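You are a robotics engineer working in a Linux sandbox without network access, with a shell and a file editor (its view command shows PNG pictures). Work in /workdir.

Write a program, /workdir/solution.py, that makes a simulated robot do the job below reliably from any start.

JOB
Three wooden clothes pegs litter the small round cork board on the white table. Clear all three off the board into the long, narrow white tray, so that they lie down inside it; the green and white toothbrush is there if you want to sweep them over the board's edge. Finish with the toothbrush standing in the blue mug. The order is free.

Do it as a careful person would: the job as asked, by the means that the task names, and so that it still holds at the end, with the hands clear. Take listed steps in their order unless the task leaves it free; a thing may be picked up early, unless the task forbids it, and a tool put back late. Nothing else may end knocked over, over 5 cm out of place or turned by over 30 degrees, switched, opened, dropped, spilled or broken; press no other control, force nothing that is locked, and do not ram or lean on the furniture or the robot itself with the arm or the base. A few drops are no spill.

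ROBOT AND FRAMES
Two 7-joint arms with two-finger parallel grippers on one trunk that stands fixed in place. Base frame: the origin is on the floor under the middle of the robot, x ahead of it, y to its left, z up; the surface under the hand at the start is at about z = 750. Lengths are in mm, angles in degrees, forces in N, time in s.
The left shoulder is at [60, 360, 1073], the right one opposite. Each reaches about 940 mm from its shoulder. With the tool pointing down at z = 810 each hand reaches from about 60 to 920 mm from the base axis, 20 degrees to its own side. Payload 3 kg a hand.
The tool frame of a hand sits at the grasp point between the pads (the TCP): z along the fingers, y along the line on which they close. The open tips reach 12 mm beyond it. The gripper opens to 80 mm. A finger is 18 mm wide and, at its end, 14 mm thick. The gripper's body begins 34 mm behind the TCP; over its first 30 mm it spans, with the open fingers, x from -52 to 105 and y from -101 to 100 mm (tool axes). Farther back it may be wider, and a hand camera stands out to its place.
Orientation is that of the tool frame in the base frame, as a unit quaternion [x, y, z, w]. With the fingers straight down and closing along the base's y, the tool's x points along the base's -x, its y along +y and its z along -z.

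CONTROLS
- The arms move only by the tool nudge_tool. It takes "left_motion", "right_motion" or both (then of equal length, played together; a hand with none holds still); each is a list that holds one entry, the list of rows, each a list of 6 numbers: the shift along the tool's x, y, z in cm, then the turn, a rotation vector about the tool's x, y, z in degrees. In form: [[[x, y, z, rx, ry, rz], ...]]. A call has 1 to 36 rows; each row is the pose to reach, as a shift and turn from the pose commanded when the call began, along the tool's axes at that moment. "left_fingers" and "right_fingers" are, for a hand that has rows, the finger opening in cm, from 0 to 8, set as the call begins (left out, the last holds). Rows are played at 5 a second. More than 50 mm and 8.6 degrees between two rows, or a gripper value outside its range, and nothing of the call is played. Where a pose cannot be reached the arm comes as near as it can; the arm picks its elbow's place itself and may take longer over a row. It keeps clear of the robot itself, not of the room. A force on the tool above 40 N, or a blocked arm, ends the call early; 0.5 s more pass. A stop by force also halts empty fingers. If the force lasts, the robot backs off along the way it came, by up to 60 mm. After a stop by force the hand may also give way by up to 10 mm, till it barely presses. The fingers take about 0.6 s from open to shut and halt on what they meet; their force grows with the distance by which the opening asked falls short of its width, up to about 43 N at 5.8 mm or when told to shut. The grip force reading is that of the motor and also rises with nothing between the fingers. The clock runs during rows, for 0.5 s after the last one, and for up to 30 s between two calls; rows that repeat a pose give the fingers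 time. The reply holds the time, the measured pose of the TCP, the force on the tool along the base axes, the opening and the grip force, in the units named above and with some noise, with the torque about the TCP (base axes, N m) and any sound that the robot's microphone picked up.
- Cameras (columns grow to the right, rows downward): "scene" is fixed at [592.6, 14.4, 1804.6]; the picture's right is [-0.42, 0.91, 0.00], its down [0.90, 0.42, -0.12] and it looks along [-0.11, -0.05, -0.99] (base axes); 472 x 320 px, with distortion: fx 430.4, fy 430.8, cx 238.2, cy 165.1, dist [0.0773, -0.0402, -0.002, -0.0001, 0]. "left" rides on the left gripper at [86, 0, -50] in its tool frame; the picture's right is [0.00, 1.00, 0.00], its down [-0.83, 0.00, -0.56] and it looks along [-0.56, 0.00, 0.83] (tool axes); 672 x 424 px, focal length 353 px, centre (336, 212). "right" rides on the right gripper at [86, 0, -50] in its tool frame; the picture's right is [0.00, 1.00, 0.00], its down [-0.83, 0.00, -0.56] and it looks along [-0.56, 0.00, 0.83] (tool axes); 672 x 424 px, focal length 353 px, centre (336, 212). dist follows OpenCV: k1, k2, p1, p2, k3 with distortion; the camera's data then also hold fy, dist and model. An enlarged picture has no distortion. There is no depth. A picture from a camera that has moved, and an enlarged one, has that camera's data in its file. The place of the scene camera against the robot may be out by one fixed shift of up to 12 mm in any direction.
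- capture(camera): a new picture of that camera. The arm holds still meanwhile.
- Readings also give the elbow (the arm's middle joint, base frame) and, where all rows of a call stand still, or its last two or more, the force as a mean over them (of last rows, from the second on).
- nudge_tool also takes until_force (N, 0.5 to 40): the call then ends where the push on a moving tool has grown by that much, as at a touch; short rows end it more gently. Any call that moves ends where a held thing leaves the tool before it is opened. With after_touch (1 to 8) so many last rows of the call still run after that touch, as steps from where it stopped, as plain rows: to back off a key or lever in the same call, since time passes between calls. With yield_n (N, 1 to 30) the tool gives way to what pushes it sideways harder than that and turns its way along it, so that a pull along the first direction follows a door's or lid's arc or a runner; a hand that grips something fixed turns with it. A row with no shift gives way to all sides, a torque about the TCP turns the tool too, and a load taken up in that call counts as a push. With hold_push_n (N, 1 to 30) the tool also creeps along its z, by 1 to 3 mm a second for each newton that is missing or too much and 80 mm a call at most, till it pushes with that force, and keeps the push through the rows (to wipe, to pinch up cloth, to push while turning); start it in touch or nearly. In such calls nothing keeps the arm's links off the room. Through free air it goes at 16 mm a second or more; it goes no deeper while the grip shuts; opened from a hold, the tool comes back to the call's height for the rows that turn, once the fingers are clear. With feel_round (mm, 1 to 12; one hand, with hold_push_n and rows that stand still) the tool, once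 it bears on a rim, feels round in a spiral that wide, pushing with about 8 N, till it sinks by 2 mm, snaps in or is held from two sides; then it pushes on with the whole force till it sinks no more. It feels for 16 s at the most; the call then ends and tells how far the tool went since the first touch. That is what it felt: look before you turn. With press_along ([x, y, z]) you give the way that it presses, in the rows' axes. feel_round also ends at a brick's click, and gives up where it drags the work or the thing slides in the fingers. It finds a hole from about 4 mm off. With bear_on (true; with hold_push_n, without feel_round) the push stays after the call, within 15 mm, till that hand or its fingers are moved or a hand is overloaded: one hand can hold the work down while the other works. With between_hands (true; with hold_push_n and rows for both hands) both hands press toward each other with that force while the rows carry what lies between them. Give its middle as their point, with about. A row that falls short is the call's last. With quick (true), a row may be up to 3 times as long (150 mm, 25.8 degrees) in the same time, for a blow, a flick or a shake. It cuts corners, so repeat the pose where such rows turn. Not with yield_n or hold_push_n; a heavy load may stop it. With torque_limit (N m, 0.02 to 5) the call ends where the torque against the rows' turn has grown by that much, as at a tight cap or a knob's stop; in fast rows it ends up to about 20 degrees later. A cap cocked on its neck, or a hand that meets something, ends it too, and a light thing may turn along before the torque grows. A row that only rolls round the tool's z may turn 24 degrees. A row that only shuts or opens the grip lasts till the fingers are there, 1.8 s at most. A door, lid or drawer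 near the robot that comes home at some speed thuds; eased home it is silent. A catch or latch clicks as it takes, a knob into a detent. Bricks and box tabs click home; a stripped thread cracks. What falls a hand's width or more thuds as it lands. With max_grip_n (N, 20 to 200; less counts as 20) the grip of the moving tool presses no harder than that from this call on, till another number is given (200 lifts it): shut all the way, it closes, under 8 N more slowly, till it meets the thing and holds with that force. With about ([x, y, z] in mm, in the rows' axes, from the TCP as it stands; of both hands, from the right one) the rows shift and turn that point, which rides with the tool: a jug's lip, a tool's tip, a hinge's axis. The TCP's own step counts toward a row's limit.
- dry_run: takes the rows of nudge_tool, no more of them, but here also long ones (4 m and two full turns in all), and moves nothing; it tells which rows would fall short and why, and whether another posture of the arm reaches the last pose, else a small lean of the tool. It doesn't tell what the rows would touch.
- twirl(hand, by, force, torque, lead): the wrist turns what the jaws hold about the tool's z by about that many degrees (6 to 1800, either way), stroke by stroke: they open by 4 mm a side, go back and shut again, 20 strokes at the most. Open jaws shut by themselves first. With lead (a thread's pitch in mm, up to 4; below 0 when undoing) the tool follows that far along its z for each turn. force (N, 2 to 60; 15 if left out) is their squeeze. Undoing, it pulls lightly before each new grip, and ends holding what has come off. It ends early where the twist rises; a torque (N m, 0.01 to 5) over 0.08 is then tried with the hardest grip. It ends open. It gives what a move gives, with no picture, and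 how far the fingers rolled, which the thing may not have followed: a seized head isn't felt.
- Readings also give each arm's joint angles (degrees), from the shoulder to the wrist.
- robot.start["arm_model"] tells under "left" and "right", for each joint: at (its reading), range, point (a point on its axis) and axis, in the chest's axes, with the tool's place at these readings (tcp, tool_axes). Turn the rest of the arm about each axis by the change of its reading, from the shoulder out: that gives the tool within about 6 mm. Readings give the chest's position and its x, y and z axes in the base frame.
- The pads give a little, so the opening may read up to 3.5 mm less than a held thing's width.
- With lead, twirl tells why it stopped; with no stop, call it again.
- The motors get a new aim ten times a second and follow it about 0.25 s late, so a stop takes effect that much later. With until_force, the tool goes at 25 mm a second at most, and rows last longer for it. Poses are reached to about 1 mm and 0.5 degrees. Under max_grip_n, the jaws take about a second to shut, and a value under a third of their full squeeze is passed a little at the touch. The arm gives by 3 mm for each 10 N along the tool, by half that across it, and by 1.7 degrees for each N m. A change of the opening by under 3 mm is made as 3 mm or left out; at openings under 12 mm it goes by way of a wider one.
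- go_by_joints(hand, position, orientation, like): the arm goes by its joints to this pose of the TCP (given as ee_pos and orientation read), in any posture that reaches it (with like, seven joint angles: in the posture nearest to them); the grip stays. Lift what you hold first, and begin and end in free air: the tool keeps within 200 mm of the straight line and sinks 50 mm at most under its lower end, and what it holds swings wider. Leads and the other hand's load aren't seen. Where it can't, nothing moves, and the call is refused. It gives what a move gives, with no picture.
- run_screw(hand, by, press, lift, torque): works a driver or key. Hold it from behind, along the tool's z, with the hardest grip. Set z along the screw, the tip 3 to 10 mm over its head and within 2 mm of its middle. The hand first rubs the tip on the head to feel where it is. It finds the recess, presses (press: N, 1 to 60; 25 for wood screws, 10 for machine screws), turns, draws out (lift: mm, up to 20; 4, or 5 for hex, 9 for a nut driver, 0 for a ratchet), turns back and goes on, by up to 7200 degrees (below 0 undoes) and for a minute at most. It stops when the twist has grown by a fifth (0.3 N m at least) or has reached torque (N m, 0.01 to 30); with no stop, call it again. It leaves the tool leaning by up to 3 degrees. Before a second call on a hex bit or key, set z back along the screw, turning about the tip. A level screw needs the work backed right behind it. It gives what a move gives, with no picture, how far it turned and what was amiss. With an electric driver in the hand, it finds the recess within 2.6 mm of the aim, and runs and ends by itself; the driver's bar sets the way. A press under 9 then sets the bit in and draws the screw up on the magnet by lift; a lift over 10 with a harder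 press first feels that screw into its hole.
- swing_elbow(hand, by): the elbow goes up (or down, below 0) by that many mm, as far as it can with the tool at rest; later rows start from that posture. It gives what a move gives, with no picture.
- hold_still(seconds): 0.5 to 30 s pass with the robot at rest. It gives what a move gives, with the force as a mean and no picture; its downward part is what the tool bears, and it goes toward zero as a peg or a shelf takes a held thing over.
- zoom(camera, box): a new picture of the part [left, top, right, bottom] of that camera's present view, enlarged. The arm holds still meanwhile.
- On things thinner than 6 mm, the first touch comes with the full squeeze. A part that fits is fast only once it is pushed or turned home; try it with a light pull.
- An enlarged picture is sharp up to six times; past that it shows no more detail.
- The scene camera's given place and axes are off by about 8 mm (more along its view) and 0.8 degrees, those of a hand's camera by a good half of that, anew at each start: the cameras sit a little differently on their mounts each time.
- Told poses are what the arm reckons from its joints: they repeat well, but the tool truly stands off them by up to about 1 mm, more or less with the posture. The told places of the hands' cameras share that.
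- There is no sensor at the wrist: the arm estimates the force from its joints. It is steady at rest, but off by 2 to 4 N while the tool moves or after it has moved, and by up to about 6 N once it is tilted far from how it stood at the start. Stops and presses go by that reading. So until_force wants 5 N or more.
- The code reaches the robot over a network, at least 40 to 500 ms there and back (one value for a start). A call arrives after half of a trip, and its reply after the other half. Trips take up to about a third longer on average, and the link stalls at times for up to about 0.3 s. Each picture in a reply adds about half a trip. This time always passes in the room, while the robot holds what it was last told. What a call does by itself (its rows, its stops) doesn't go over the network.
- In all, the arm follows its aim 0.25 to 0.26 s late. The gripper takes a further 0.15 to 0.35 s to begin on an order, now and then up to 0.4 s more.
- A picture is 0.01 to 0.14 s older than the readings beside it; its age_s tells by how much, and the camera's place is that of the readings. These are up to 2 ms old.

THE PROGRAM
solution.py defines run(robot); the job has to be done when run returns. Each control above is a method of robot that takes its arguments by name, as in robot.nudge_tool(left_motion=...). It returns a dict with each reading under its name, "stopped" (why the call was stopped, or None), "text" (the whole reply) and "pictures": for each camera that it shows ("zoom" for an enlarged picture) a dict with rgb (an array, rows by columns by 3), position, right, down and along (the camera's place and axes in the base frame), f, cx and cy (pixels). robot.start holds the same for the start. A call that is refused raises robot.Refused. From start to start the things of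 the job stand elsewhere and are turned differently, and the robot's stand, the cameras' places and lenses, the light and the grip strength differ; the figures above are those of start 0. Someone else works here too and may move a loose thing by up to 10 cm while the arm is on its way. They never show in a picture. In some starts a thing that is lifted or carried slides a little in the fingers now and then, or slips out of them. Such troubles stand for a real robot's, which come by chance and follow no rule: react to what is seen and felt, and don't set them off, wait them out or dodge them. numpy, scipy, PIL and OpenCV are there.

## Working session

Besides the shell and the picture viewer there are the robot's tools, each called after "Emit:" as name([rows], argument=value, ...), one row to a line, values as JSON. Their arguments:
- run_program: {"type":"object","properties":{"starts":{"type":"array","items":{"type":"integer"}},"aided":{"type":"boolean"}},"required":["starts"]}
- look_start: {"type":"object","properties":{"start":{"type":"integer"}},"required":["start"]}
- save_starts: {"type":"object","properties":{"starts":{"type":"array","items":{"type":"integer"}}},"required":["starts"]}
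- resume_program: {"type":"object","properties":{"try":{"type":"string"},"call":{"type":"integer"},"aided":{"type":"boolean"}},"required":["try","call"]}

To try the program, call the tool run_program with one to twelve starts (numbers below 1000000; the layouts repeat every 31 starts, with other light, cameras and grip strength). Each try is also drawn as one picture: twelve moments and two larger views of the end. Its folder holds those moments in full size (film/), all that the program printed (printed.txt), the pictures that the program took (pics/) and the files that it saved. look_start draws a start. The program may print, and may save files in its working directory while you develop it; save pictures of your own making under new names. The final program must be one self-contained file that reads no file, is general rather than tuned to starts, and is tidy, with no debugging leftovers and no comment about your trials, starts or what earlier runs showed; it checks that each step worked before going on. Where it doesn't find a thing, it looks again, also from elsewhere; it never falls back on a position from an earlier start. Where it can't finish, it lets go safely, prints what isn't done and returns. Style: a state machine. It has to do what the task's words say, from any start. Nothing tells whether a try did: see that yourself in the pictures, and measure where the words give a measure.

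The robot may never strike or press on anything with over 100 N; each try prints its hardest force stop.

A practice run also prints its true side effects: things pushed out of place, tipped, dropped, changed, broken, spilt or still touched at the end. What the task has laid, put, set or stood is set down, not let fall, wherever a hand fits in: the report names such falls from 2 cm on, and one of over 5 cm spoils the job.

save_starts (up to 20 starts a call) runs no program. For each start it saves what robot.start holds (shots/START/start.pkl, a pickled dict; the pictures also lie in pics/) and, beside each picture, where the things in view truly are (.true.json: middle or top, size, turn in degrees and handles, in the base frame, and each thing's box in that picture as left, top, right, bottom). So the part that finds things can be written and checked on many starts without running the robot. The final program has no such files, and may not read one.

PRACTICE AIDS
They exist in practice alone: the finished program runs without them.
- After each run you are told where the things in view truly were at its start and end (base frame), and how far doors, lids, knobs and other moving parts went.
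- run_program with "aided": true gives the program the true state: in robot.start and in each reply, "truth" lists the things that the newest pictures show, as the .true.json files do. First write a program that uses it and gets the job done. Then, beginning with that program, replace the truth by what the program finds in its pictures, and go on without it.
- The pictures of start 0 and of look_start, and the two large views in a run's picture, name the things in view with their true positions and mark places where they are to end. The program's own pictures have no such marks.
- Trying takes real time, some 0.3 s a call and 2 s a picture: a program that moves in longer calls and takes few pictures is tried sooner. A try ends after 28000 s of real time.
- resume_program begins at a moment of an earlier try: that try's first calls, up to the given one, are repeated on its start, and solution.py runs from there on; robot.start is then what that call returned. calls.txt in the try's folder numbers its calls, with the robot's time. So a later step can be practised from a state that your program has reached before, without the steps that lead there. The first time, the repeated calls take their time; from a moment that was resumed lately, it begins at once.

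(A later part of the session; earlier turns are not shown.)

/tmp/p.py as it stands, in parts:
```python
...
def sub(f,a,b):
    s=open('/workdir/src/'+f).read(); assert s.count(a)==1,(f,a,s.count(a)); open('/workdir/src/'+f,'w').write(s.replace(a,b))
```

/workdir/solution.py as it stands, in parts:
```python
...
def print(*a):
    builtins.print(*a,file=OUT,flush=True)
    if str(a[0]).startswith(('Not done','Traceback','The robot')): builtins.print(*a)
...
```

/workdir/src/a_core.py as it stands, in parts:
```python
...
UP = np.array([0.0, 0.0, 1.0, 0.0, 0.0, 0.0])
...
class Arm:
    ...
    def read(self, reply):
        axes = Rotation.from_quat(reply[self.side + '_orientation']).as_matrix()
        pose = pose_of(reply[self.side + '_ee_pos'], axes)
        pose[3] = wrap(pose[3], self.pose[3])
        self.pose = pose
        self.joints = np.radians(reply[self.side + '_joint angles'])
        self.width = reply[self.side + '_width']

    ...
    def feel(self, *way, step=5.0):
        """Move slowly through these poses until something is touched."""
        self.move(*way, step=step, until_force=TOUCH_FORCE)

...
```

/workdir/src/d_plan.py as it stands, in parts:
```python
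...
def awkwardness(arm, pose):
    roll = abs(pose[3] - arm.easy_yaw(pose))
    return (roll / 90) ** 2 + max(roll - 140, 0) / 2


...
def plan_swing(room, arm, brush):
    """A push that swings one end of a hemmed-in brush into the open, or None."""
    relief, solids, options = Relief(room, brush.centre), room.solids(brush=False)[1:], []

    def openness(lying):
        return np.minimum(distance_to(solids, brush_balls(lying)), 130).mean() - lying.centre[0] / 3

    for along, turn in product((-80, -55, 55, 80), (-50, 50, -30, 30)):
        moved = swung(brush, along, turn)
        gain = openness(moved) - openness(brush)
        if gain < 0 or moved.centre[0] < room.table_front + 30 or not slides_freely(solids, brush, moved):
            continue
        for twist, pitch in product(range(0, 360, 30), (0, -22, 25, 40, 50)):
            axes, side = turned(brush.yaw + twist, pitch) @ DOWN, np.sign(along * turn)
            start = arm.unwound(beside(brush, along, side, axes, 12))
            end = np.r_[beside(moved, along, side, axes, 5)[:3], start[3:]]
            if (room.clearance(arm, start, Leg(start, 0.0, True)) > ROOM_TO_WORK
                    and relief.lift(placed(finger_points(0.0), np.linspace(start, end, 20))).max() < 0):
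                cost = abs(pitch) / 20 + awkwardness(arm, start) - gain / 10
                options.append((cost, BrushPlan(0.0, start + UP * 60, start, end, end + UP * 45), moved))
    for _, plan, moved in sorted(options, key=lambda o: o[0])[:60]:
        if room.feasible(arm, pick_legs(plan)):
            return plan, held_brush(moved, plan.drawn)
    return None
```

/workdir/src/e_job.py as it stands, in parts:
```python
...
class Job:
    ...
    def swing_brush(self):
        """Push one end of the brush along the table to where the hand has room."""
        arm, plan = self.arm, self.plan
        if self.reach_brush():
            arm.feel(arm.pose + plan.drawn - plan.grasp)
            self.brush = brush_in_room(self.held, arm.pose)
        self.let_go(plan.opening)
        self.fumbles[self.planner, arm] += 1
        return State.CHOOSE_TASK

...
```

```bash
cd /workdir; cat runs/018_start21/trace.txt runs/018_start26/trace.txt | grep -v "CHOOSE_GRASP ->\|SWING_BRUSH ->" | sed 's/ w[0-9.]* cpu [0-9.]*//' | cut -c1-190
```

```text
  0     0s SURVEY -> CHOOSE_TASK right [480, -420, 1171, 0, -10, 0] by [[600, -1132], [539, -369], [543, -510], [989, 398], [839, 398]] front 302.0 mug [691, -62, 102] tray [575, 155, 162] b
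 20    28s LOOK_AT_PEGS -> CHOOSE_TASK right [480, -420, 1171, 0, -10, 0] tray [575, 155, 162] 
 20    28s LOOK_AT_BRUSH -> CHOOSE_GRASP right [408, -137, 944, 26, 25, 0] brush [409, -174, 754, 111, 0] done False <true [[0, 0, 4], [0, 1, 0]]>
  ** SWING -55 -90 40 side -1 to [ 442. -141.  754.] 161
     move [ 409.5 -232.2  773.8] -> [ 409.5 -232.4  765.3] aim [ 409.5 -232.2  762.8] stopped in row 11 (right hand): the force on the tool change
     move [ 409.4 -232.5  766.3] -> [ 486. -178.  766.] aim [ 485.7 -178.3  766.3] None
 37    63s LOOK_AT_BRUSH -> CHOOSE_TASK right [498, -64, 943, 28, 25, 0] brush [378, -258, 754, 105, 0] done False <true [[1, 1, 4], [0, 1, 0]]>
 43    69s LOOK_AT_BRUSH -> CHOOSE_GRASP right [407, -318, 1015, 15, 25, 0] brush [378, -258, 754, 104, 0] done False <true [[0, 1, 4], [0, 1, 0]]>
  ** SWING 55 -90 50 side -1 to [ 424. -266.  754.] 54
     move [ 342.8 -210.5  772.8] -> [ 342.7 -210.3  765. ] aim [ 342.3 -210.2  762.5] stopped in row 11 (right hand): the force on the tool change
     move [ 342.6 -210.2  765.8] -> [ 353.9 -210.1  766.5] aim [ 437.6 -208.6  765.8] stopped in row 4 (right hand): the force on the tool changed
 60   102s LOOK_AT_BRUSH -> CHOOSE_TASK right [358, -325, 1014, 16, 25, 0] brush [388, -257, 754, 103, 0] done False <true [[0, 1, 4], [0, 1, 0]]>
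 66   109s LOOK_AT_BRUSH -> CHOOSE_GRASP right [448, -205, 1014, 15, 25, 0] brush [388, -257, 754, 103, 0] done False <true [[0, 1, 4], [0, 1, 0]]>
  ** SWING 80 -90 50 side -1 to [ 424. -265.  754.] 53
     move [ 348.  -185.   773.3] -> [ 348.  -183.9  764.8] aim [ 347.9 -184.4  762.5] stopped in row 11 (right hand): the force on the tool change
     move [ 348.1 -183.8  765.9] -> [ 359.5 -184.6  766.5] aim [ 455.  -186.8  765.9] stopped in row 4 (right hand): the force on the tool changed
 84   144s LOOK_AT_BRUSH -> CHOOSE_TASK right [336, -324, 945, 0, 25, 0] brush [398, -258, 754, 102, 0] done False <true [[0, 2, 4], [0, 1, -1]]>
 90   153s LOOK_AT_BRUSH -> CHOOSE_GRASP right [370, -229, 1014, 14, 5, 0] brush [398, -258, 754, 102, 0] done False <true [[-1, 1, 3], [-1, 1, 0]]>
  ** SWING -55 180 -22 side -1 to [ 435. -230.  754.] 152
     move [ 382.7 -316.5  764.6] -> [ 383.5 -315.7  764.6] aim [ 472.5 -273.7  764.6] stopped in row 2 (left hand): the force on the tool changed 
108   186s LOOK_AT_BRUSH -> CHOOSE_GRASP right [415, -212, 1013, 15, 25, 0] brush [398, -258, 754, 101, 0] done False <true [[0, 1, 4], [0, 1, 0]]>
  ** SWING 80 0 50 side -1 to [ 435. -267.  754.] 51
     move [ 357.3 -185.2  772.9] -> [ 356.9 -185.6  764.8] aim [ 356.6 -185.2  762.5] stopped in row 11 (right hand): the force on the tool change
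     move [ 356.9 -185.5  765.8] -> [ 464.3 -189.6  765.9] aim [ 464.6 -189.2  765.8] None
126   225s LOOK_AT_BRUSH -> CHOOSE_GRASP right [385, -340, 948, 13, 5, 0] brush [449, -256, 754, 57, 0] done False <true [[-2, -1, 4], [-2, 1, -1]]>
  ** SWING 55 60 0 side 1 to [ 403. -250.  754.] 107
     move [ 501.2 -224.7  762.2] -> [ 464.  -211.9  762.2] aim [ 406.2 -191.9  762.2] stopped in row 10 (left hand): the force on the tool changed
145   266s LOOK_AT_BRUSH -> CHOOSE_TASK right [437, -239, 1012, 11, 5, 0] brush [431, -249, 754, 72, 0] done False <true [[-1, 0, 4], [-2, 1, 0]]>
153   282s LOOK_AT_BRUSH -> CHOOSE_GRASP right [375, -312, 948, 0, 5, 0] brush [431, -249, 754, 72, 0] done False <true [[0, 1, 3], [-1, 1, 0]]>
160   294s PICK_BRUSH -> LOOK_AT_MUG right [438, -226, 791, 72, 28, 0] 
169   314s LOOK_AT_MUG -> CARRY_BRUSH right [598, -79, 1000, 75, 0, 0] mug [693, -63, 103] held [18, 0, 21, -25]
172   319s CARRY_BRUSH -> STAND_BRUSH right [700, -37, 982, 76, -45, 0] mug [693, -63, 103] held [18, 0, 21, -25]
175   324s STAND_BRUSH -> CHECK_MUG right [687, -85, 924, 75, -44, 0] 
182   342s CHECK_MUG -> CHOOSE_TASK right [679, -14, 1040, 25, 5, 0] brush [693, -46, 841, 92, 68] done True <true [[-3, -6, -4], [-2, 1, 0]]>
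188   351s FINISH -> None right [483, -341, 1179, 0, 0, 0] 
  0     0s SURVEY -> CHOOSE_TASK right [479, -420, 1170, 0, -10, 0] by [[600, -1132], [617, -322], [620, -460], [993, 398], [843, 398]] front 300.0 mug [662, -78, 344] tray [610, 169, 174] b
 20    22s LOOK_AT_PEGS -> CHOOSE_TASK right [479, -420, 1170, 0, -10, 0] tray [610, 169, 174] 
 20    22s LOOK_AT_BRUSH -> CHOOSE_GRASP right [459, -98, 945, 28, 25, 0] brush [475, -134, 754, 66, 0] done False <true [[-1, -1, 4], [-2, 0, 0]]>
  ** SWING -55 90 40 side 1 to [445. -99. 754.] 16
     move [ 468.9 -192.3  773.1] -> [ 468.3 -191.9  764.8] aim [ 469.  -192.   762.8] stopped in row 11 (right hand): the force on the tool change
     move [ 468.4 -192.1  765.8] -> [ 446.9 -174.9  766.1] aim [ 395.4 -133.5  765.8] stopped in row 8 (right hand): the force on the tool changed
 37    52s LOOK_AT_BRUSH -> CHOOSE_GRASP right [570, -155, 944, 27, 25, 0] brush [457, -121, 754, 62, 0] done False <true [[-1, -2, 4], [-1, -1, 0]]>
  ** SWING 55 90 50 side 1 to [ 411. -119.  754.] 112
     move [503.3 -84.  764.2] -> [463.8 -73.8 764.2] aim [411.5 -59.8 764.2] stopped in row 10 (right hand): the force on the tool change
 54    80s LOOK_AT_BRUSH -> CHOOSE_TASK right [560, -156, 942, 27, 24, 0] brush [417, -110, 754, 62, 0] done False <true [[-2, 0, 4], [-1, -1, 0]]>
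 60    89s LOOK_AT_BRUSH -> CHOOSE_GRASP right [446, -40, 944, 34, 25, 0] brush [417, -110, 754, 62, 0] done False <true [[-2, -1, 4], [-1, -1, 0]]>
  ** SWING -80 60 40 side -1 to [ 455. -112.  754.] 112
     move [ 351.9 -165.5  772.5] -> [ 351.  -164.6  764.9] aim [ 351.6 -165.8  762.8] stopped in row 10 (right hand): the force on the tool change
  !! call 74 SWING_BRUSH stopped in row 6 (right hand): the force on the tool passed its limit at 40 N (the readings are from after the stop); the commanded pose is now the me [368.2, -169.0
     move [ 351.3 -165.4  765.4] -> [ 368.2 -169.   766.1] aim [ 464.2 -193.7  765.4] stopped in row 6 (right hand): the force on the tool passed 
 77   113s LOOK_AT_BRUSH -> CHOOSE_GRASP right [389, -14, 943, 40, 25, 0] brush [422, -112, 754, 63, 0] done False <true [[-2, -2, 4], [-1, -1, 0]]>
  ** SWING 80 90 50 side -1 to [ 445. -141.  754.] 13
  !! call 91 SWING_BRUSH stopped in row 5 (right hand): the force on the tool passed its limit at 40 N (the readings are from after the stop); the commanded pose is now the me [444.0, -37.4,
     move [434.4 -28.2 764.1] -> [444.  -37.4 764.3] aim [517.4 -98.3 764.1] stopped in row 5 (right hand): the force on the tool passed 
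 94   138s LOOK_AT_BRUSH -> CHOOSE_TASK right [402, -110, 943, 43, 25, 0] brush [424, -113, 754, 61, 0] done False <true [[-1, -2, 3], [-2, -1, 0]]>
100   147s LOOK_AT_BRUSH -> CHOOSE_GRASP right [452, -43, 945, 33, 25, 0] brush [424, -113, 754, 61, 0] done False <true [[-1, -2, 4], [-2, -1, 0]]>
  ** SWING -55 180 -22 side -1 to [ 470. -116.  754.] 111
     move [ 375.1 -148.   772.9] -> [ 374.4 -148.4  764.3] aim [ 374.6 -148.4  762.4] stopped in row 11 (right hand): the force on the tool change
     move [ 374.6 -148.5  765.4] -> [ 470.1 -176.5  765.2] aim [ 470.4 -175.2  765.4] None
118   178s LOOK_AT_BRUSH -> CHOOSE_GRASP right [518, -52, 943, 29, 25, 0] brush [480, -122, 754, 104, 0] done False <true [[-1, 0, 4], [-1, 0, 0]]>
  ** SWING 80 0 50 side 1 to [ 450. -146.  754.] 154
     move [485.  -39.  772.6] -> [484.5 -39.  764.1] aim [485.  -38.5 762.5] stopped in row 11 (right hand): the force on the tool change
     move [484.7 -38.8 765.1] -> [389.5 -87.6 764.9] aim [388.7 -87.8 765.1] None
136   213s LOOK_AT_BRUSH -> CHOOSE_GRASP right [554, -162, 943, 27, 25, 0] brush [437, -148, 754, 147, 0] done False <true [[0, 0, 4], [0, 1, 0]]>
  ** SWING 55 -120 0 side -1 to [ 476. -123.  754.] 97
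     move [ 376.6 -141.   770.3] -> [ 376.3 -139.3  762.5] aim [ 376.3 -140.   760. ] stopped in row 11 (left hand): the force on the tool changed
     move [ 376.4 -139.6  763.5] -> [451.4 -70.5 763.5] aim [451.9 -70.6 763.5] None
154   246s LOOK_AT_BRUSH -> CHOOSE_GRASP right [521, -58, 943, 28, 25, 0] brush [479, -116, 754, 105, 0] done False <true [[0, 0, 3], [-1, 0, 0]]>
  ** SWING -80 90 25 side 1 to [ 442. -109.  754.] 55
     move [ 519.8 -187.5  765.3] -> [ 511.9 -187.7  765.1] aim [ 413.8 -186.6  765.3] stopped in row 3 (left hand): the force on the tool changed 
174   280s LOOK_AT_BRUSH -> CHOOSE_GRASP right [578, -44, 943, 27, 25, 0] brush [476, -116, 754, 103, 0] done False <true [[-1, 0, 4], [-1, 0, 0]]>
182   294s PICK_BRUSH -> LOOK_AT_MUG right [471, -92, 790, 104, 28, 0] 
191   309s LOOK_AT_MUG -> CARRY_BRUSH right [569, -95, 1000, 75, 0, 0] mug [662, -78, 344] held [16, 1, 21, -27]
194   313s CARRY_BRUSH -> STAND_BRUSH right [670, -54, 982, 75, -43, 0] mug [662, -78, 344] held [17, 1, 21, -27]
197   317s STAND_BRUSH -> CHECK_MUG right [657, -100, 926, 75, -42, -1] 
204   332s CHECK_MUG -> CHOOSE_TASK right [648, -29, 1038, 25, 5, 0] brush [664, -61, 839, 85, 65] done True <true [[0, -4, -1], [-1, 0, 1]]>
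210   341s FINISH -> None right [482, -340, 1181, 0, 0, 0] 
```

```bash
cd /workdir; python - <<'E'
exec(open('/tmp/p.py').read())
sub('e_job.py','''            arm.feel(arm.pose + plan.drawn - plan.grasp)
''','''            clear = arm.pose + UP * 1.5
            arm.feel(clear, clear + plan.drawn - plan.grasp, step=3.0)
''')
sub('d_plan.py','''                cost = abs(pitch) / 20 + awkwardness(arm, start) - gain / 10
''','''                overhang = max(0, -side * brush.axes[:, 1] @ axes[:, 2])  # such fingers may wedge on the brush
                cost = abs(pitch) / 20 + 4 * overhang + awkwardness(arm, start) - gain / 10
''')
E
cat src/b_camera.py src/c_vision.py
```

```text
# ---------------------------------------------------------------- the hand cameras

# The outline of a finger pad as its camera sees it: x, y from the pad's face, and z.
PAD_OUTLINE = np.array([
    (8.9, -0.1, 10.3), (9.2, 9.3, 10.2), (9.5, 9.2, -5.1), (9.1, 7.8, -5.6), (-7.1, 7.6, -5.7),
    (-7.7, -0.3, -5.2), (-8.5, 0.0, 1.6), (-4.9, 0.1, 1.9), (-8.5, 0.0, 6.2), (-8.9, 0.2, 8.6),
    (-6.7, -0.1, 11.4), (-2.5, -0.1, 12.8), (2.3, 0.3, 11.0), (3.0, 0.0, 12.6), (6.3, -0.2, 12.2)])
FINGER_HULL = np.r_[grid([-10, 10], [-1, 15], [13, -8]), grid([-11, 11], [0, 48], [-50])]


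def sample(image, pixels, outside=np.nan):
    """The image's values at pixels (column, row), interpolated."""
    return ndimage.map_coordinates(image, [pixels[..., 1], pixels[..., 0]], order=1, cval=outside)


def calibrate(picture, opening):
    """The shift and turn of a hand camera on its mount, from where it sees the open pads."""
    grey = cv2.GaussianBlur(picture['rgb'].astype(np.float32).mean(2), (0, 0), 0.7) + 20
    points, ahead, sides = [], [], []
    for side in (-1, 1):
        corners = (PAD_OUTLINE + [0, opening / 2, 0]) * [1, side, 1]
        for a, b in zip(corners, np.roll(corners, -1, 0)):
            count = int(np.linalg.norm(b - a))
            if count >= 3:
                points.extend(np.linspace(a, b, count + 1)[1:-1])
                ahead.extend(np.linspace(a, b, count + 1)[2:])
                sides.extend([side] * (count - 1))
    points, ahead = ((np.array(p) - CAMERA_AT) @ CAMERA_AXES for p in (points, ahead))

    def pixels(seen):
        return seen[..., :2] / seen[..., 2:] * picture['f'] + [picture['cx'] - 0.5, picture['cy'] - 0.5]

    def outline(error):
        return pixels((points - error[:3]) @ Rotation.from_rotvec(error[3:], degrees=True).as_matrix())

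    tangents = pixels(ahead) - pixels(points)
    outward = tangents[:, ::-1] * [1, -1] * (np.array(sides) / np.linalg.norm(tangents, axis=1))[:, None]
    shifts = grid(np.arange(-10, 10.1, 0.6), np.arange(-10, 10.1, 0.6), np.arange(-21, 21.1, 1.5))
    at, out = pixels(points[::3] - shifts[:, None]), 3 * outward[::3]
    contrast = np.clip(np.log(sample(grey, at + out) / sample(grey, at - out)), -0.4, 0.4)
    error = np.r_[shifts[np.nan_to_num(contrast, nan=0.1).mean(1).argmax()], 0, 0, 0]
    usual = np.array([8, 8, 12, 0.3, 0.3, 0.3])
    for reach in (5, 3, 2, 2):
        at, offsets = outline(error), np.arange(-reach, reach + 0.01, 0.25)
        line, out = at[:, None] + offsets[:, None] * outward[:, None], 0.75 * outward[:, None]
        edge = np.nan_to_num(sample(grey, line + out) - sample(grey, line - out))
        found = (edge.max(1) > 6) & (edge.argmax(1) % (len(offsets) - 1) > 0)
        peak = np.clip(edge - 0.7 * edge.max(1, keepdims=True), 0, None) + 1e-9
        miss = (peak * offsets).sum(1) / peak.sum(1)
        slopes = np.stack([((outline(error + d) - at) * outward).sum(1) for d in 1e-3 * np.eye(6)], 1) * 1e3
        weight = found / np.hypot(1, 3 * miss / reach)
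        error = error + np.linalg.lstsq(np.r_[slopes * weight[:, None], np.diag(1 / usual)],
                                        np.r_[miss * weight, -error / usual], rcond=None)[0]
    return error if (found & (np.abs(miss) < 1)).mean() > 0.4 else np.zeros(6)


class Camera:
    """A hand camera: how it sits on its mount and what colour it sees grey things in."""

    def __init__(self, picture, opening):
        self.error = calibrate(picture, opening)
        rgb = picture['rgb'].reshape(-1, 3) + 1.0
        self.white = np.median(rgb / rgb.mean(1, keepdims=True), 0).astype(np.float32)


def ramp(values, low, high):
    return np.clip((values - low) / (high - low), 0, 1)


class View:
    """A picture of a hand camera, with the camera's corrected place and maps of what it shows.

    The maps are NaN where the fingers hide the view."""

    def __init__(self, picture, camera, opening):
        told = Rotation.from_matrix(np.stack([picture[k] for k in ('right', 'down', 'along')], 1))
        self.position = np.array(picture['position']) + told.apply(camera.error[:3])
        self.axes = (told * Rotation.from_rotvec(camera.error[3:], degrees=True)).as_matrix()
        self.focal, self.middle = picture['f'], np.array([picture['cx'], picture['cy']]) - 0.5
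        rgb = cv2.GaussianBlur(picture['rgb'] / camera.white, (0, 0), 0.7)
        hidden = np.zeros(rgb.shape[:2], np.uint8)
        for side in (-1, 1):
            finger = (FINGER_HULL + [0, opening / 2, 0]) * [1, side, 1]
            self.paint(hidden, self.pixels(told.apply((finger - CAMERA_AT) @ CAMERA_AXES) + picture['position']), 1)
        rgb[hidden > 0] = np.nan
        floor = 0.08 * np.nanmedian(rgb)
        red, green, blue = np.moveaxis(np.log(rgb + floor), 2, 0)
        self.light = np.log(rgb.mean(2) + floor)
        self.wood = np.log(np.maximum(rgb[..., 0] - rgb[..., 2], 0) + 2 * floor)
        self.orange = ramp(red - blue, 0.2, 0.5) * ramp(red - green, 0.1, 0.2) * ramp(green - blue, 0.05, 0.15)
        self.red = ramp(red - green, 0.3, 0.6) * ramp(blue - green, -0.2, -0.1)
        self.green = ramp(green - np.maximum(red, blue), 0.08, 0.32)
        self.blue = ramp(blue - np.maximum(red, green - 0.2), 0.2, 0.6)
        self.white = np.where(self.orange + self.green + self.blue < 0.2, self.light, np.nan)

    def pixels(self, points):
        seen = (points - self.position) @ self.axes
        return seen[..., :2] / np.maximum(seen[..., 2:], 1.0) * self.focal + self.middle

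    def at(self, name, points):
        """The values of that map at a two-way array of points; NaN where they are out of view."""
        return cv2.remap(getattr(self, name), self.pixels(points).astype(np.float32), None,
                         cv2.INTER_LINEAR, borderValue=np.nan)

    def on_level(self, pixels, z):
        """Where the rays through these pixels meet the level z."""
        rays = np.concatenate([(pixels - self.middle) / self.focal, np.ones_like(pixels[..., :1])], -1)
        rays = rays @ self.axes.T
        return self.position + rays * (z - self.position[2]) / np.minimum(rays[..., 2:], -1e-3)

    def without(self, parts):
        """A copy in which what is green is unknown behind these convex parts, and behind wood or cork."""
        view, hidden = copy(self), (self.orange > 0.5).astype(np.uint8)
        for points in parts:
            ahead = points[(points - self.position) @ self.axes[:, 2] > 10]
            if len(ahead) > 2:
                self.paint(hidden, self.pixels(ahead), 1)
        view.green = np.where(hidden, np.float32(np.nan), self.green)
        return view

    @staticmethod
    def paint(canvas, pixels, value):
        """Fill the convex hull of these pixels."""
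        corners = np.rint(np.clip(pixels, -1500, 1500) * 16).astype(np.int32)
        cv2.fillConvexPoly(canvas, cv2.convexHull(corners), value, shift=4)


def view_pose(target, distance, yaw, pitch=CAMERA_DOWN_PITCH):
    """The pose from which the hand camera has target in the middle of what the fingers leave free."""
    pose = np.array([0.0, 0.0, 0.0, yaw, pitch, 0.0])
    pose[:3] = target - tool_axes(pose) @ (CAMERA_AT + CAMERA_AXES @ [0, -0.12 * distance, distance])
    return pose


# ---------------------------------------------------------------- fitting shapes to pictures

def climb(score, start, strides):
    """The parameters near start at which score is highest."""
    best = np.array(start, float)
    for scale in (1.0, 0.3):
        simplex = best + np.r_[np.zeros((1, len(best))), np.diag(strides) * scale]
        options = dict(initial_simplex=simplex, maxfev=40 * len(best), xatol=0.1, fatol=np.inf)
        best = minimize(lambda p: -score(p), best, method='Nelder-Mead', options=options).x
    return best


def sheet(half_x, half_y, cell):
    """A two-way array of points on the plane z = 0, about the origin."""
    xs, ys = (cell * np.arange(-round(half / cell), round(half / cell) + 1) for half in (half_x, half_y))
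    return grid(xs, ys, [0]).reshape(len(xs), len(ys), 3)


def ring(radius, z=0.0, count=24):
    return radius * heading(np.arange(count) * 360 / count) + [0, 0, z]


def merged(maps):
    """The mean of these maps where they are known, and zero where none is."""
    return np.nansum(maps, 0) / np.maximum(np.isfinite(maps).sum(0), 1)


def table_map(views, colour, z, cell=4.0):
    """Points all over the table at the level z, and how much of that colour the views show there."""
    points = sheet(400, 720, cell) + [620, 0, z]
    return points, merged([view.at(colour, points) for view in views])


def peaks(scores, apart, count):
    """The indices of the highest local maxima of a map that are above zero."""
    found = np.argwhere((scores == ndimage.maximum_filter(scores, apart)) & (scores > 1e-3))
    kept = []
    for index in found[np.argsort(-scores[tuple(found.T)])]:
        if len(kept) < count and all(np.abs(index - other).max() > apart / 2 for other in kept):
            kept.append(index)
    return [tuple(index) for index in kept]


def blobs(views, colour, z, radius, count):
    """The places on the level z that look most like a patch of that colour and radius."""
    points, amount = table_map(views, colour, z)
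    spread = radius / 4 / 1.5
    scores = ndimage.gaussian_filter(amount, spread) - ndimage.gaussian_filter(amount, 2 * spread)
    return [points[index] for index in peaks(scores, int(radius / 2) | 1, count)]


class BrightLines:
    """How thin bright lines on one level, such as the rims of white and clear things, stand out."""
    CELL = 1.5

    def __init__(self, views, middle, half_x, half_y):
        self.points = sheet(half_x, half_y, self.CELL) + middle
        whites = (view.at('white', self.points) for view in views)
        lines = merged([np.clip(white - cv2.GaussianBlur(white, (7, 7), 1.6), -0.05, 0.05) for white in whites])
        lines = ndimage.gaussian_filter(lines, 0.8)
        self.lines = (lines / (np.sqrt(ndimage.gaussian_filter(lines ** 2, 10)) + 0.001)).astype(np.float32)

    def match(self, outline):
        """The mean brightness along this outline where it is highest, and the x and y of its origin there."""
        cells = np.rint(outline[:, :2] / self.CELL).astype(int)
        reach = np.abs(cells).max()
        stencil = np.zeros((2 * reach + 1,) * 2, np.float32)
        np.add.at(stencil, tuple(cells.T + reach), 1 / len(cells))
        scores = cv2.matchTemplate(self.lines, stencil, cv2.TM_CCORR)
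        row, column = np.unravel_index(scores.argmax(), scores.shape)
        return scores.max(), *self.points[row + reach, column + reach, :2]


class Silhouette:
    """Fits a shape to one colour in some views.

    A shape is a list of (points, value): convex parts that are painted in (1) or cut out (0).
    Things of the colour hidden_by may cover it."""

    def __init__(self, views, colour, hidden_by):
        self.views = views
        self.known = [np.nan_to_num(1 - getattr(view, hidden_by)) * np.isfinite(getattr(view, colour)) for view in views]
        self.votes = [np.nan_to_num(2 * getattr(view, colour) - 1) * known for view, known in zip(views, self.known)]

    def painted(self, shape, border=0):
        """For each view that has the shape in sight: its votes, what is known and the shape, cropped alike."""
        for view, votes, known in zip(self.views, self.votes, self.known):
            if (shape[0][0].mean(0) - view.position) @ view.axes[:, 2] < 20:
                continue
            parts = [view.pixels(points) for points, _ in shape]
            corners = np.concatenate(parts)
            left, top = np.maximum(corners.min(0) - border, 0).astype(int)
            right, bottom = np.minimum(corners.max(0) + border + 2, votes.shape[::-1]).astype(int)
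            if right > left and bottom > top:
                canvas = np.zeros((bottom - top, right - left), np.uint8)
                for pixels, (_, value) in zip(parts, shape):
                    view.paint(canvas, pixels - [left, top], value)
                yield votes[top:bottom, left:right], known[top:bottom, left:right], canvas

    def score(self, shape):
        return sum(float((votes * canvas).sum()) for votes, _, canvas in self.painted(shape))

    def fit(self, shape_of, start, strides):
        return climb(lambda parameters: self.score(shape_of(parameters)), start, strides)

    def agreement(self, shape):
        """The overlap of shape and colour over their union, in the two views where it is best."""
        shares = []
        for votes, known, canvas in self.painted(shape, 8):
            colour, around = (votes + known) / 2, cv2.dilate(canvas, np.ones((17, 17))) - canvas
            area = (known * canvas).sum()
            if area > 120:
                shares.append((colour * canvas).sum() / (area + (colour * around).sum()))
        return np.mean(sorted(shares)[-2:]) if shares else 0.0

    def best(self, shape_of, starts, strides, least):
        """The best of the fits from these starts, or None if none agrees well enough."""
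        fits = [self.fit(shape_of, start, strides) for start in starts]
        fits = [fit for fit in fits if self.agreement(shape_of(fit)) > least]
        return max(fits, key=lambda fit: self.score(shape_of(fit)), default=None)


# ---------------------------------------------------------------- the board, the tray and the mug

BOARD_SHAPE = np.r_[ring(BOARD_RADIUS, -1), ring(BOARD_RADIUS, -5)]
MUG_SHAPE = [(np.r_[ring(35, 754), ring(MUG_RADIUS, 844)], 1),
             (grid([38, 62], [-5, 5], [824, 834]), 1), (grid([62, 72], [-5, 5], [785, 824]), 1),
             (grid([38, 62], [-5, 5], [771, 784]), 1), (ring(38.5, MUG_RIM + 1), 0)]


def find_board(views):
    """The middle of the board's top, which is on the tray's rim or on the table; or None."""
    silhouette, found, least = Silhouette(views, 'orange', 'blue'), None, 0.75
    for z in (BOARD_TOP, TABLE + BOARD_TOP - TRAY_RIM):
        starts = [spot[:2] for spot in blobs(views, 'orange', z, BOARD_RADIUS, 1)]
        fit = silhouette.best(lambda p: [(BOARD_SHAPE + [*p, z], 1)], starts, [4, 4], least)
        if fit is not None:
            found = np.r_[fit, z]
            least = silhouette.agreement([(BOARD_SHAPE + found, 1)]) + 0.06
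    return found


def tray_outline():
    """Points on the middle of the tray's rim, and the inward direction at each."""
    xs = np.linspace(-104, 104, 53)
    ys = np.linspace(Tray.bow(TRAY_HALF_LENGTH) + 5, TRAY_HALF_WIDTH - 5, 14)
    points = np.r_[grid(xs, [TRAY_HALF_WIDTH]), np.c_[xs, Tray.bow(xs)], grid([-TRAY_HALF_LENGTH, TRAY_HALF_LENGTH], ys)]
    inward = np.r_[np.full(53, -90), 90 + np.degrees(np.arctan(np.gradient(Tray.bow(xs), xs))), np.repeat([0, 180], 14)]
    return np.c_[points, np.full(len(points), TRAY_RIM)], heading(inward)


def find_tray(views, board, guess, least):
    """The tray, at the guess or anywhere near the board, if its rim stands out at least that much; or None."""
    points, inward = tray_outline()
< truncated lines 291-361 >
... self.side = side

    def likeness(self, views):
        """How much the views show this peg: its pattern, in wood that is smooth unlike the cork."""
        points, pattern, scores = self.points(PEG_FACE + [0, 0, self.TOPS[self.side]]), self.PATTERNS[self.side], []
        for view in views:
            wood, light = view.at('wood', points), view.at('light', points)
            seen = np.isfinite(wood)
            if seen.mean() > 0.6:
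                a, b = wood[seen] - wood[seen].mean(), pattern[seen] - pattern[seen].mean()
                plain = seen[2:] & seen[:-2] & (pattern[2:] > -0.1) & (pattern[:-2] > -0.1)
                roughness = np.abs(light[2:] - light[:-2])[plain].mean()
                scores.append(a @ b / np.sqrt((a @ a) * (b @ b) + 1e-6) - 2 * roughness)
        return np.mean(scores) if scores else -1.0

    def slid(self, views, z):
        """The peg slid and turned, at the height z, to where it fits the views best."""
        def peg_of(p):
            return Peg(self.side, [*p[:2], z], p[2], self.rise)
        return peg_of(climb(lambda p: peg_of(p).likeness(views), [*self.centre[:2], self.yaw], [1.5, 1.5, 2]))

    def fitted(self, views, room):
        """The peg where it fits the views best, set flat on what is under it unless it clearly leans."""
        def peg_of(p):
            return Peg(self.side, p[:3], *p[3:])
        peg = peg_of(climb(lambda p: peg_of(p).likeness(views), [*self.centre, self.yaw, 0], [1.5, 1.5, 3, 2, 6]))
        z = room.level_under(peg.centre) + self.TOPS[self.side]
        if peg.centre[2] - z > 3 or (abs(peg.rise) > 9 and peg.centre[2] > z):
            return peg
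        return Peg(self.side, peg.centre, peg.yaw).slid(views, z)

    def covered(self, views, others):
        """The share of its top that these other pegs already account for."""
        shares = []
        for view in views:
            own, *rest = (view.pixels(peg.points([[-36, -6, 5], [36, -6, 5], [36, 6, 5], [-36, 6, 5]])).astype(np.float32)
                          for peg in (self, *others))
            shares.append(sum(cv2.intersectConvexConvex(own, top)[0] for top in rest) / (cv2.contourArea(own) + 1))
        return np.mean(shares)


def peg_sightings(view):
    """Where one view may show pegs: (the pixel of the middle of its top, yaw, side up)."""
    _, _, boxes, _ = cv2.connectedComponentsWithStats((view.orange > 0.5).astype(np.uint8))
    found = []
    for left, top, width, height, area in boxes[1:]:
        corners = view.on_level(grid([left, left + width], [top, top + height]), TRAY_RIM)
        middle = corners.mean(0)
        reach = np.linalg.norm(corners - middle, axis=1).max()
        if area < 150 or not 20 < reach < 200:
            continue
        patch = sheet(reach + 20, reach + 20, 1.0)
        for yaw in np.arange(0, 180, 4.0):
            points = Bar(middle, yaw).points(patch)
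            wood = np.nan_to_num(view.at('wood', points), nan=np.nanmin(view.wood))
            wooden = cv2.blur(np.nan_to_num(view.at('orange', points)), (9, 61))[39:-39, 8:-8] > 0.6
            for side, turn in product((0, 1), (0, 180)) if wooden.any() else ():
                match = cv2.matchTemplate(wood, np.rot90(Peg.PATTERNS[side], turn // 90), cv2.TM_CCOEFF_NORMED)
                found += [(match[i, j], view.pixels(points[i + 39, j + 8]), yaw + turn, side)
                          for i, j in peaks(match * wooden * (match > 0.3), 9, 3)]
    return [sighting[1:] for sighting in sorted(found, key=lambda s: -s[0])[:60]]


def find_pegs(views, room):
    """The pegs that these views show, flat or leaning."""
    options = []
    for view in views:
        for pixel, yaw, side in peg_sightings(view):
            on_ray = [Peg(side, view.on_level(pixel, z) - [0, 0, Peg.TOPS[side]], yaw) for z in range(760, 800, 3)]
            options.append(max(((peg.likeness(views), peg) for peg in on_ray), key=lambda o: o[0]))
    pegs, tries = [], 0
    for _, peg in sorted(options, key=lambda o: -o[0]):
        if len(pegs) < PEG_COUNT and tries < 12 and peg.covered(views, pegs) < 0.35:
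            peg, tries = peg.fitted(views, room), tries + 1
            if peg.likeness(views) > 0.35 and peg.covered(views, pegs) < 0.35:
                pegs.append(peg)
    return pegs


def refit_peg(view, peg):
    """The peg, corrected by one closer view, or None if it is no longer there."""
    seen = peg.slid([view], peg.centre[2])
    still = np.linalg.norm(seen.centre - peg.centre) < 5 and abs(seen.yaw - peg.yaw) < 6
    if not still or seen.likeness([view]) < 0.25:
        return None
    return Peg(peg.side, (seen.centre + peg.centre) / 2, (seen.yaw + peg.yaw) / 2, peg.rise)


# ---------------------------------------------------------------- the toothbrush

# The green band of the handle, in the brush's frame, whose x runs from the handle to the head.
BAND = np.concatenate([ring(1, count=12)[:, [2, 0, 1]] * [1, half_width, half_height] + [x, 0, 0]
                       for x, half_width, half_height in ((-69.5, 6.6, 4.4), (-45, 7, 4.5), (-25, 6.7, 4.4), (0, 5.1, 3.7))])
BAND_ON_EDGE = BAND[:, [0, 2, 1]] + [0, 0, 2.5]
BAND_MIDDLE = -35.0


class BandSilhouette(Silhouette):
    """Fits the band, flat or on its edge; the shape that it takes is the brush."""

    def __init__(self, views):
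        super().__init__(views, 'green', 'blue')

    @staticmethod
    def either_way(measure, brush):
        return max(measure([(brush.points(BAND), 1)]), 0.9 * measure([(brush.points(BAND_ON_EDGE), 1)]))

    def score(self, brush):
        return self.either_way(super().score, brush)

    def agreement(self, brush):
        return self.either_way(super().agreement, brush)


def brush_balls(brush):
    return np.c_[brush.points(grid(np.linspace(-88, 88, 15), [0], [0])), np.full(15, 7.0)]


def brush_at(band_middle, yaw, rise=0.0):
    return Bar(Bar(band_middle, yaw, rise).points([-BAND_MIDDLE, 0, 0]), yaw, rise)


def past_sprayer(views, room):
    """These views without the spray bottle, whose trigger and label are as green as the band."""
    parts = [Bar([s.x, s.y, 0], s.yaw).points(part) for s in room.sprayers for part in SPRAYER_HULL]
    return [view.without(parts) for view in views]


def band_sightings(views):
    """Where the band may be: green streaks, at the heights that all views bear out best."""
    heights, found = grid(*[np.arange(BRUSH_AXIS, 930, 6)] * 2), []
    for view in views:
        count, labels, boxes, middles = cv2.connectedComponentsWithStats((view.green > 0.5).astype(np.uint8))
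        for label in np.flatnonzero(boxes[1:, 4] > 60) + 1:
            spread = np.argwhere(labels == label)[:, ::-1] - middles[label]
            along = np.linalg.eigh(spread.T @ spread)[1][:, 1]
            a, b = (view.on_level(middles[label] + along * end(spread @ along), z[:, None])
                    for end, z in zip((min, max), heights.T))
            line = np.linspace(a, b, 9, axis=1)[:, 1:-1]
            length = np.linalg.norm(b - a, axis=1)
            score = sum(np.nan_to_num(other.at('green', line) - 0.3).mean(1) for other in views)
            score -= (heights.mean(1) - TABLE) / 1000 + np.abs(length - 70) / np.where(length > 70, 20, 150)
            i = score.argmax()
            direction = (b[i] - a[i]) / length[i]
            found.append((score[i], (a[i] + b[i]) / 2, bearing(direction), np.degrees(np.arcsin(direction[2]))))
    kept = []
    for _, *sighting in sorted(found, key=lambda s: -s[0]):
        if len(kept) < 3 and all(np.linalg.norm(sighting[0] - other[0]) > 25 for other in kept):
            kept.append(sighting)
    return kept


def neck_contrast(views, brush):
    """From -1 to 1: how much brighter than its surroundings the place of the neck is."""
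    axis, ridges = brush.points(grid(np.linspace(32, 64, 12), [0], [0])), []
    for view in views:
        aside = np.cross(brush.axes[:, 0], brush.centre - view.position)
        lines = axis + np.array([0, 6.5, -6.5])[:, None, None] * aside / np.linalg.norm(aside)
        neck, one_side, other_side = view.at('light', lines)
        ridges.append(np.clip((neck - np.maximum(one_side, other_side)) / 0.12, -1, 1))
    return merged(ridges).mean()


def could_rest(room, brush):
    """Whether the brush lies on the table outside the tray, or else has something to lean on."""
    spheres = brush_balls(brush)
    if distance_to(room.bystanders, spheres).min() < -35:
        return False
    if brush.rise == 0:
        return room.tray is None or room.tray.depth(spheres[:, :3]).max() < 8
    supports = [solid for solid in room.solids(brush=False) if solid.top > TABLE]
    return TABLE - 12 < spheres[:, 2].min() < MUG_RIM + 15 and distance_to(supports, spheres).min() < 7


def find_brush(views, room):
    """The toothbrush, lying, leaning or standing; or None."""
    views = past_sprayer(views, room)
    silhouette, starts, options = BandSilhouette(views), band_sightings(views), []
    if room.brush is not None:
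        starts.append((room.brush.points([BAND_MIDDLE, 0, 0]), room.brush.yaw, room.brush.rise))
    for (middle, yaw, rise), flip in product(starts, (1, -1)):
        start = [*middle, yaw + 90 * (1 - flip), rise * flip]
        fit = silhouette.fit(lambda p: brush_at(p[:3], *p[3:]), start, [5, 5, 5, 4, 6])
        options.append((brush_at(fit[:3], *fit[3:]), 0.0))
        fit = silhouette.fit(lambda p: brush_at([*p[:2], BRUSH_AXIS], p[2]), [*middle[:2], start[3]], [5, 5, 4])
        options.append((brush_at([*fit[:2], BRUSH_AXIS], fit[2]), 0.1))
    best, best_merit = None, 0.0
    for brush, bonus in options:
        agreement = silhouette.agreement(brush)
        merit = agreement + 0.3 * neck_contrast(views, brush) + bonus
        if agreement > 0.5 and merit > best_merit and could_rest(room, brush):
            best, best_merit = brush, merit
    return best


def stands_in_mug(views, room, brush):
    """Whether the brush, as found in these views, rises out of the mug; or else whether its band is seen inside."""
    if brush is not None and abs(brush.rise) > 25:
        at_rim = brush.points([(MUG_RIM - 25 - brush.centre[2]) / brush.axes[2, 0], 0, 0])
        if np.linalg.norm((at_rim - room.mug.centre)[:2]) < MUG_RADIUS:
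            return True
    elif brush is not None and brush.centre[2] > MUG_RIM - 10:
        return False
    points = sheet(MUG_RADIUS, MUG_RADIUS, 1.0)
    opening, points = np.linalg.norm(points, axis=-1) < MUG_RADIUS - 6, points + room.mug.centre + [0, 0, MUG_RIM]
    return any(np.nansum(view.at('green', points)[opening]) > 50 for view in past_sprayer(views, room))


def refit_brush(view, room, brush):
    """The brush, corrected sideways by one closer view, or None if it is no longer there."""
    def brush_of(parameters):
        return brush_at(brush.points([BAND_MIDDLE, parameters[0], 0]), brush.yaw + parameters[1], brush.rise)

    fit = BandSilhouette(past_sprayer([view], room)).best(brush_of, [[0, 0]], [2, 2], 0.6)
    return brush_of(fit) if fit is not None and np.abs(fit).max() < 7 else None


def brush_in_room(held, pose):
    along = tool_axes(pose) @ held.axes[:, 0]
    return Bar(placed(held.centre[None], pose)[0], bearing(along), np.degrees(np.arcsin(along[2])))


def refit_held(view, pose, held):
    """The brush in the tool's frame as the hand's own view shows it, slid or swung; or None."""
    silhouette, gripped = BandSilhouette([view]), held.own(np.array([0.0, 0.0, 6.0]))[0]

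    def held_of(parameters):
        slide, swing, aside = parameters
        about = Bar(held.points([gripped, aside, 0]), held.yaw, held.rise + swing)
        return Bar(about.points([slide - gripped, 0, 0]), about.yaw, about.rise)

    def merit(parameters):
        agreement = silhouette.agreement(brush_in_room(held_of(parameters), pose))
        return agreement - np.minimum(np.abs(parameters), 15).sum() / 300

    fit = climb(merit, max(grid(range(-30, 31, 3), range(-30, 61, 5), [0]), key=merit), [3, 3, 0.5])
    return held_of(fit) if merit(fit) > 0.55 else None


# ---------------------------------------------------------------- what else stands on the table

# The spray bottle's green collar, its white head, and its green trigger and nozzle.
SPRAYER_SHAPE = [(np.r_[ring(16, 955), ring(16, 972)] + [3, 0, 0], 1), (grid([-36, 55], [-13, 13], [988, 1018]), 0),
                 (np.r_[grid([-42, -36], [-6, 6], [952]), grid([-44, -28], [-6, 6], [992])], 1),
                 (grid([-55, -39], [-9, 9], [998, 1018]), 1)]
SPRAYER_HULL = [np.r_[ring(1) * [54, 34, 0] + [0, 0, TABLE], ring(1) * [54, 34, 0] + [0, 0, 870], ring(26, 975)],
                grid(np.linspace(-62, 46, 7), [-20, 20], [945, 985, 1024])]
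JUG_RADIUS, JUG_RIM = 58.5, 894.0


def find_sprayer(views):
    def shape(parameters):
        frame = Bar([*parameters[:2], 0], parameters[2])
        return [(frame.points(points), value) for points, value in SPRAYER_SHAPE]

    silhouette = Silhouette(views, 'green', 'blue')
    starts = [max(([*(nozzle + 47 * heading(yaw))[:2], yaw] for yaw in range(0, 360, 10)),
                  key=lambda start: silhouette.score(shape(start)))
              for nozzle in blobs(views, 'green', 1008, 12, 8)]
    starts = sorted(starts, key=lambda start: -silhouette.score(shape(start)))[:2]
    fit = silhouette.best(shape, starts, [4, 4, 10], 0.4)
    return None if fit is None else [Solid(*fit, 30, 4, 33, 0, 1028)]


def find_jug(views):
    """The clear jug, from the bright line of its rim and spout."""
    bright, angles = BrightLines(views, [600, 0, JUG_RIM], 350, 720), np.arange(-180, 180, 2.0)
    radii = JUG_RADIUS + 11.5 * ramp(-np.abs(angles), -33, 0) ** 1.6
    brightness, x, y = max(bright.match(heading(angles + yaw) * radii[:, None]) for yaw in range(0, 360, 15))
    return [Solid(x, y, 0, 0, 0, JUG_RADIUS + 16, 0, JUG_RIM + 9)] if brightness > 0.75 else None


def find_dispenser(views):
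    """The water dispenser and its taps, from the red and the blue tap."""
    for hot, cold in product(blobs(views, 'red', 948, 20, 2), blobs(views, 'blue', 948, 20, 8)):
        if abs(np.linalg.norm(hot - cold) - 103) < 12 and abs(bearing(hot - cold) - 90) < 20:
            x, y, _ = (hot + cold) / 2
            return [Solid(x + 155, y, 0, 146, 141, 12, 0, 1145), Solid(x + 5, y, 0, 15, 65, 20, 890, 1040)]
    return None


def table_bounds(views):
    """The x of the table's front edge, and the wall that the table meets beyond the right shoulder."""
    points = sheet(250, 450, 2.0) + [420, -400, TABLE]
    xs, ys = points[:, 0, 0], points[0, :, 1]
    lights = [view.at('light', points) for view in views]
    rises = merged([np.clip(light[4:] - light[:-4], -0.3, 0.3) for light in lights])
    front = xs[2:-2][rises[:, ys > -450].mean(1).argmax()]
    grooves = merged([np.clip(light[:, 10:] + light[:, :-10] - 2 * light[:, 5:-5], -0.3, 0.3) for light in lights])
    wall = ys[5:-5][grooves[xs > front][:, ys[5:-5] < -500].mean(0).argmax()]
    return front, Solid(600, wall - 500, 0, 2000, 500, 0, 0, 3000)
```

```bash
cd /workdir; cat dev/build.sh; dev/build.sh final; wc solution.py; awk 'length>120{print FILENAME":"FNR": "length": "$0}' src/*.py; python -m pyflakes solution.py 2>&1 | head; python - <<'E'
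import ast,re,collections
s=open('/workdir/solution.py').read(); t=ast.parse(s)
names=collections.Counter(re.findall(r'[A-Za-z_]\w*',s))
for n in ast.walk(t):
    if isinstance(n,(ast.FunctionDef,ast.ClassDef)) and names[n.name]<2: print('unused def',n.name)
    if isinstance(n,ast.Name) and isinstance(n.ctx,ast.Store) and names[n.id]<2: print('unused',n.id)
for f in ast.walk(t):
    if isinstance(f,ast.FunctionDef):
        st={n.id for n in ast.walk(f) if isinstance(n,ast.Name) and isinstance(n.ctx,ast.Store)}|{a.arg for a in f.args.args}
        ld={n.id for n in ast.walk(f) if isinstance(n,ast.Name) and isinstance(n.ctx,ast.Load)}
        u=st-ld-{'_','self'}
        if u: print(f.name,u)
E
sed -n 205,262p src/c_vision.py | head -0; grep -n "def find_tray" -A75 src/c_vision.py
```

```text
#!/bin/bash
cd /workdir
case $1 in
inject) cat src/*.py dev/logger.py dev/inject.py > solution.py; echo "$2" >> solution.py;;
log) cat src/*.py dev/logger.py > solution.py;;
final) cat src/*.py > solution.py;;
esac
python -m py_compile solution.py && wc -l solution.py
1829 solution.py
 1829 10952 89877 solution.py
src/c_vision.py:84: 121:         self.known = [np.nan_to_num(1 - getattr(view, hidden_by)) * np.isfinite(getattr(view, colour)) for view in views]
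src/c_vision.py:149: 121:     points = np.r_[grid(xs, [TRAY_HALF_WIDTH]), np.c_[xs, Tray.bow(xs)], grid([-TRAY_HALF_LENGTH, TRAY_HALF_LENGTH], ys)]
src/c_vision.py:199: 124:     fit = Silhouette([view], 'blue', 'green').best(lambda p: mug_shape([*p, mug.handle_yaw]), [mug.centre[:2]], [6, 6], 0.7)
src/c_vision.py:262: 122:             own, *rest = (view.pixels(peg.points([[-36, -6, 5], [36, -6, 5], [36, 6, 5], [-36, 6, 5]])).astype(np.float32)
src/c_vision.py:319: 125:                        for x, half_width, half_height in ((-69.5, 6.6, 4.4), (-45, 7, 4.5), (-25, 6.7, 4.4), (0, 5.1, 3.7))])
src/d_plan.py:164: 123:         if lined_up.centre[0] > min(brush.centre[0] - 1, room.table_front + 30) and slides_freely(solids, brush, lined_up):
src/d_plan.py:222: 125:         around = spot.points(np.r_[grid([-95, -50, 0, 50, 95], [0], [0]), grid([30, 100], [-70, 70], [70]), [[170, 0, 190]]])
src/d_plan.py:246: 126:     stances = [(20, 0, 0), (-12, 0, 0), *product([40], (0, -25, 25), [0]), *product([0], (0, -25, 25, -50, 50), (0, -20, 20))]
src/d_plan.py:247: 121:     ways = [(along, pitch, twist + flip, aside, abs(along + 10) / 25 + abs(pitch) / 12 + abs(twist) / 6 + abs(aside) / 5)
python3.13: No module named pyflakes
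unused def choose_task
unused def look_at_pegs
unused def pick_peg
unused def place_peg
unused def look_at_brush
unused def choose_grasp
unused def pick_brush
unused def swing_brush
unused def lay_brush
unused def look_at_mug
unused def carry_brush
unused def stand_brush
unused def check_mug
unused def finish
unused MUG_HANDLE_REACH
band_sightings {'count'}
154:def find_tray(views, board, guess, least):
155-    """The tray, at the guess or anywhere near the board, if its rim stands out at least that much; or None."""
156-    points, inward = tray_outline()
157-    lines = (points + np.array([0, 3.5, -3.5])[:, None, None] * inward)
158-
159-    def score(parameters):
160-        at, ridges = Tray(*parameters).points(lines), []
161-        for view in views:
162-            rim, inside, outside = view.at('white', at)
163-            ridges.append(np.clip(rim - inside, -0.15, 0.15) + np.clip(rim - outside, -0.15, 0.15))
164-        return merged(ridges).mean() / 0.3
165-
166-    bright = BrightLines(views, [*board[:2], TRAY_RIM], 290, 290)
167-    options = np.array([(*bright.match(Tray(0, 0, yaw).points(points)), yaw) for yaw in np.arange(0, 360, 2.0)])
168-    starts = [options[i, 1:] for i, in peaks(options[:, 0], 9, 8)]
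169-    if guess is not None:
170-        starts.append([*guess.centre[:2], guess.yaw])
171-    best = max((climb(score, start, [2, 2, 1.5]) for start in starts), key=score, default=None)
172-    return Tray(*best) if best is not None and score(best) > least else None
173-
174-
175-def mug_shape(parameters):
176-    frame = Bar([*parameters[:2], 0], parameters[2])
177-    return [(frame.points(points), value) for points, value in MUG_SHAPE]
178-
179-
180-def find_mug(views, guess=None):
181-    """The mug, at the guess or anywhere else; or None."""
182-    silhouette = Silhouette(views, 'blue', 'green')
183-    starts = [max(([*spot[:2] + shift[:2], yaw] for shift in ring(15, count=4) for yaw in range(0, 360, 30)),
184-                  key=lambda start: silhouette.score(mug_shape(start)))
185-              for spot in blobs(views, 'blue', 795, MUG_RADIUS, 2)]
186-    if guess is not None:
187-        starts.append([*guess.centre[:2], guess.handle_yaw])
188-    for _ in range(2):
189-        fit = silhouette.best(mug_shape, starts, [8, 8, 15], 0.3)
190-        if fit is None:
191-            return None
192-        starts = [max(([*fit[:2], fit[2] + turn] for turn in range(0, 360, 15)),
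193-                      key=lambda start: silhouette.score(mug_shape(start)))]
194-    return Mug(np.r_[fit[:2], 0], fit[2]) if silhouette.agreement(mug_shape(fit)) > 0.5 else None
195-
196-
197-def shows_mug(view, mug):
198-    """Whether one close view still has the mug at its place."""
199-    fit = Silhouette([view], 'blue', 'green').best(lambda p: mug_shape([*p, mug.handle_yaw]), [mug.centre[:2]], [6, 6], 0.7)
200-    return fit is not None and np.linalg.norm(fit - mug.centre[:2]) < 14
201-
202-
203-# ---------------------------------------------------------------- the pegs
204-
205-PEG_FACE = sheet(39, 8, 1.0)
206-
207-
208-def peg_patterns():
209-    """How wood-coloured a peg's top is with its spring up, and with a wooden back up."""
210-    fine = sheet(39, 8, 0.25)
211-    x, y = fine[..., 0], fine[..., 1]
212-    spring_up = np.where((np.abs(x) < 36) & (np.abs(y) < 6.2), 0.0, -0.6)
213-    spring_up[np.abs(y) < np.interp(x, [-36, -8, 7, 11.3, 15.5], [4.6, 0.5, 0.3, 2.5, 0.3])] = -0.6
214-    spring_up[(np.abs(x - 7) < 8) & (np.abs(y - 2.3 - 0.28 * x) < 0.6)] = -1.2
215-    spring_up[np.hypot(x + 1.8, y) < 2.8] = -1.4
216-    back_up = np.where((np.abs(x) < 36) & (np.abs(y) < 5), 0.0, -0.6)
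217-    back_up[(np.abs(x - 15) < 0.6) & (np.abs(y) < 5)] = -1.2
218-    return [ndimage.gaussian_filter(p, 3)[::4, ::4].astype(np.float32) for p in (spring_up, back_up)]
219-
220-
221-class Peg(Bar):
222-    """A peg that lies with its spring up (side 0) or with a wooden back up (side 1)."""
223-    PATTERNS, TOPS = peg_patterns(), (PEG_SIZE[2] / 2, PEG_SIZE[1] / 2)
224-
225-    def __init__(self, side, centre, yaw, rise=0.0):
226-        super().__init__(centre, yaw, rise)
227-        self.side = side
228-
229-    def likeness(self, views):
```

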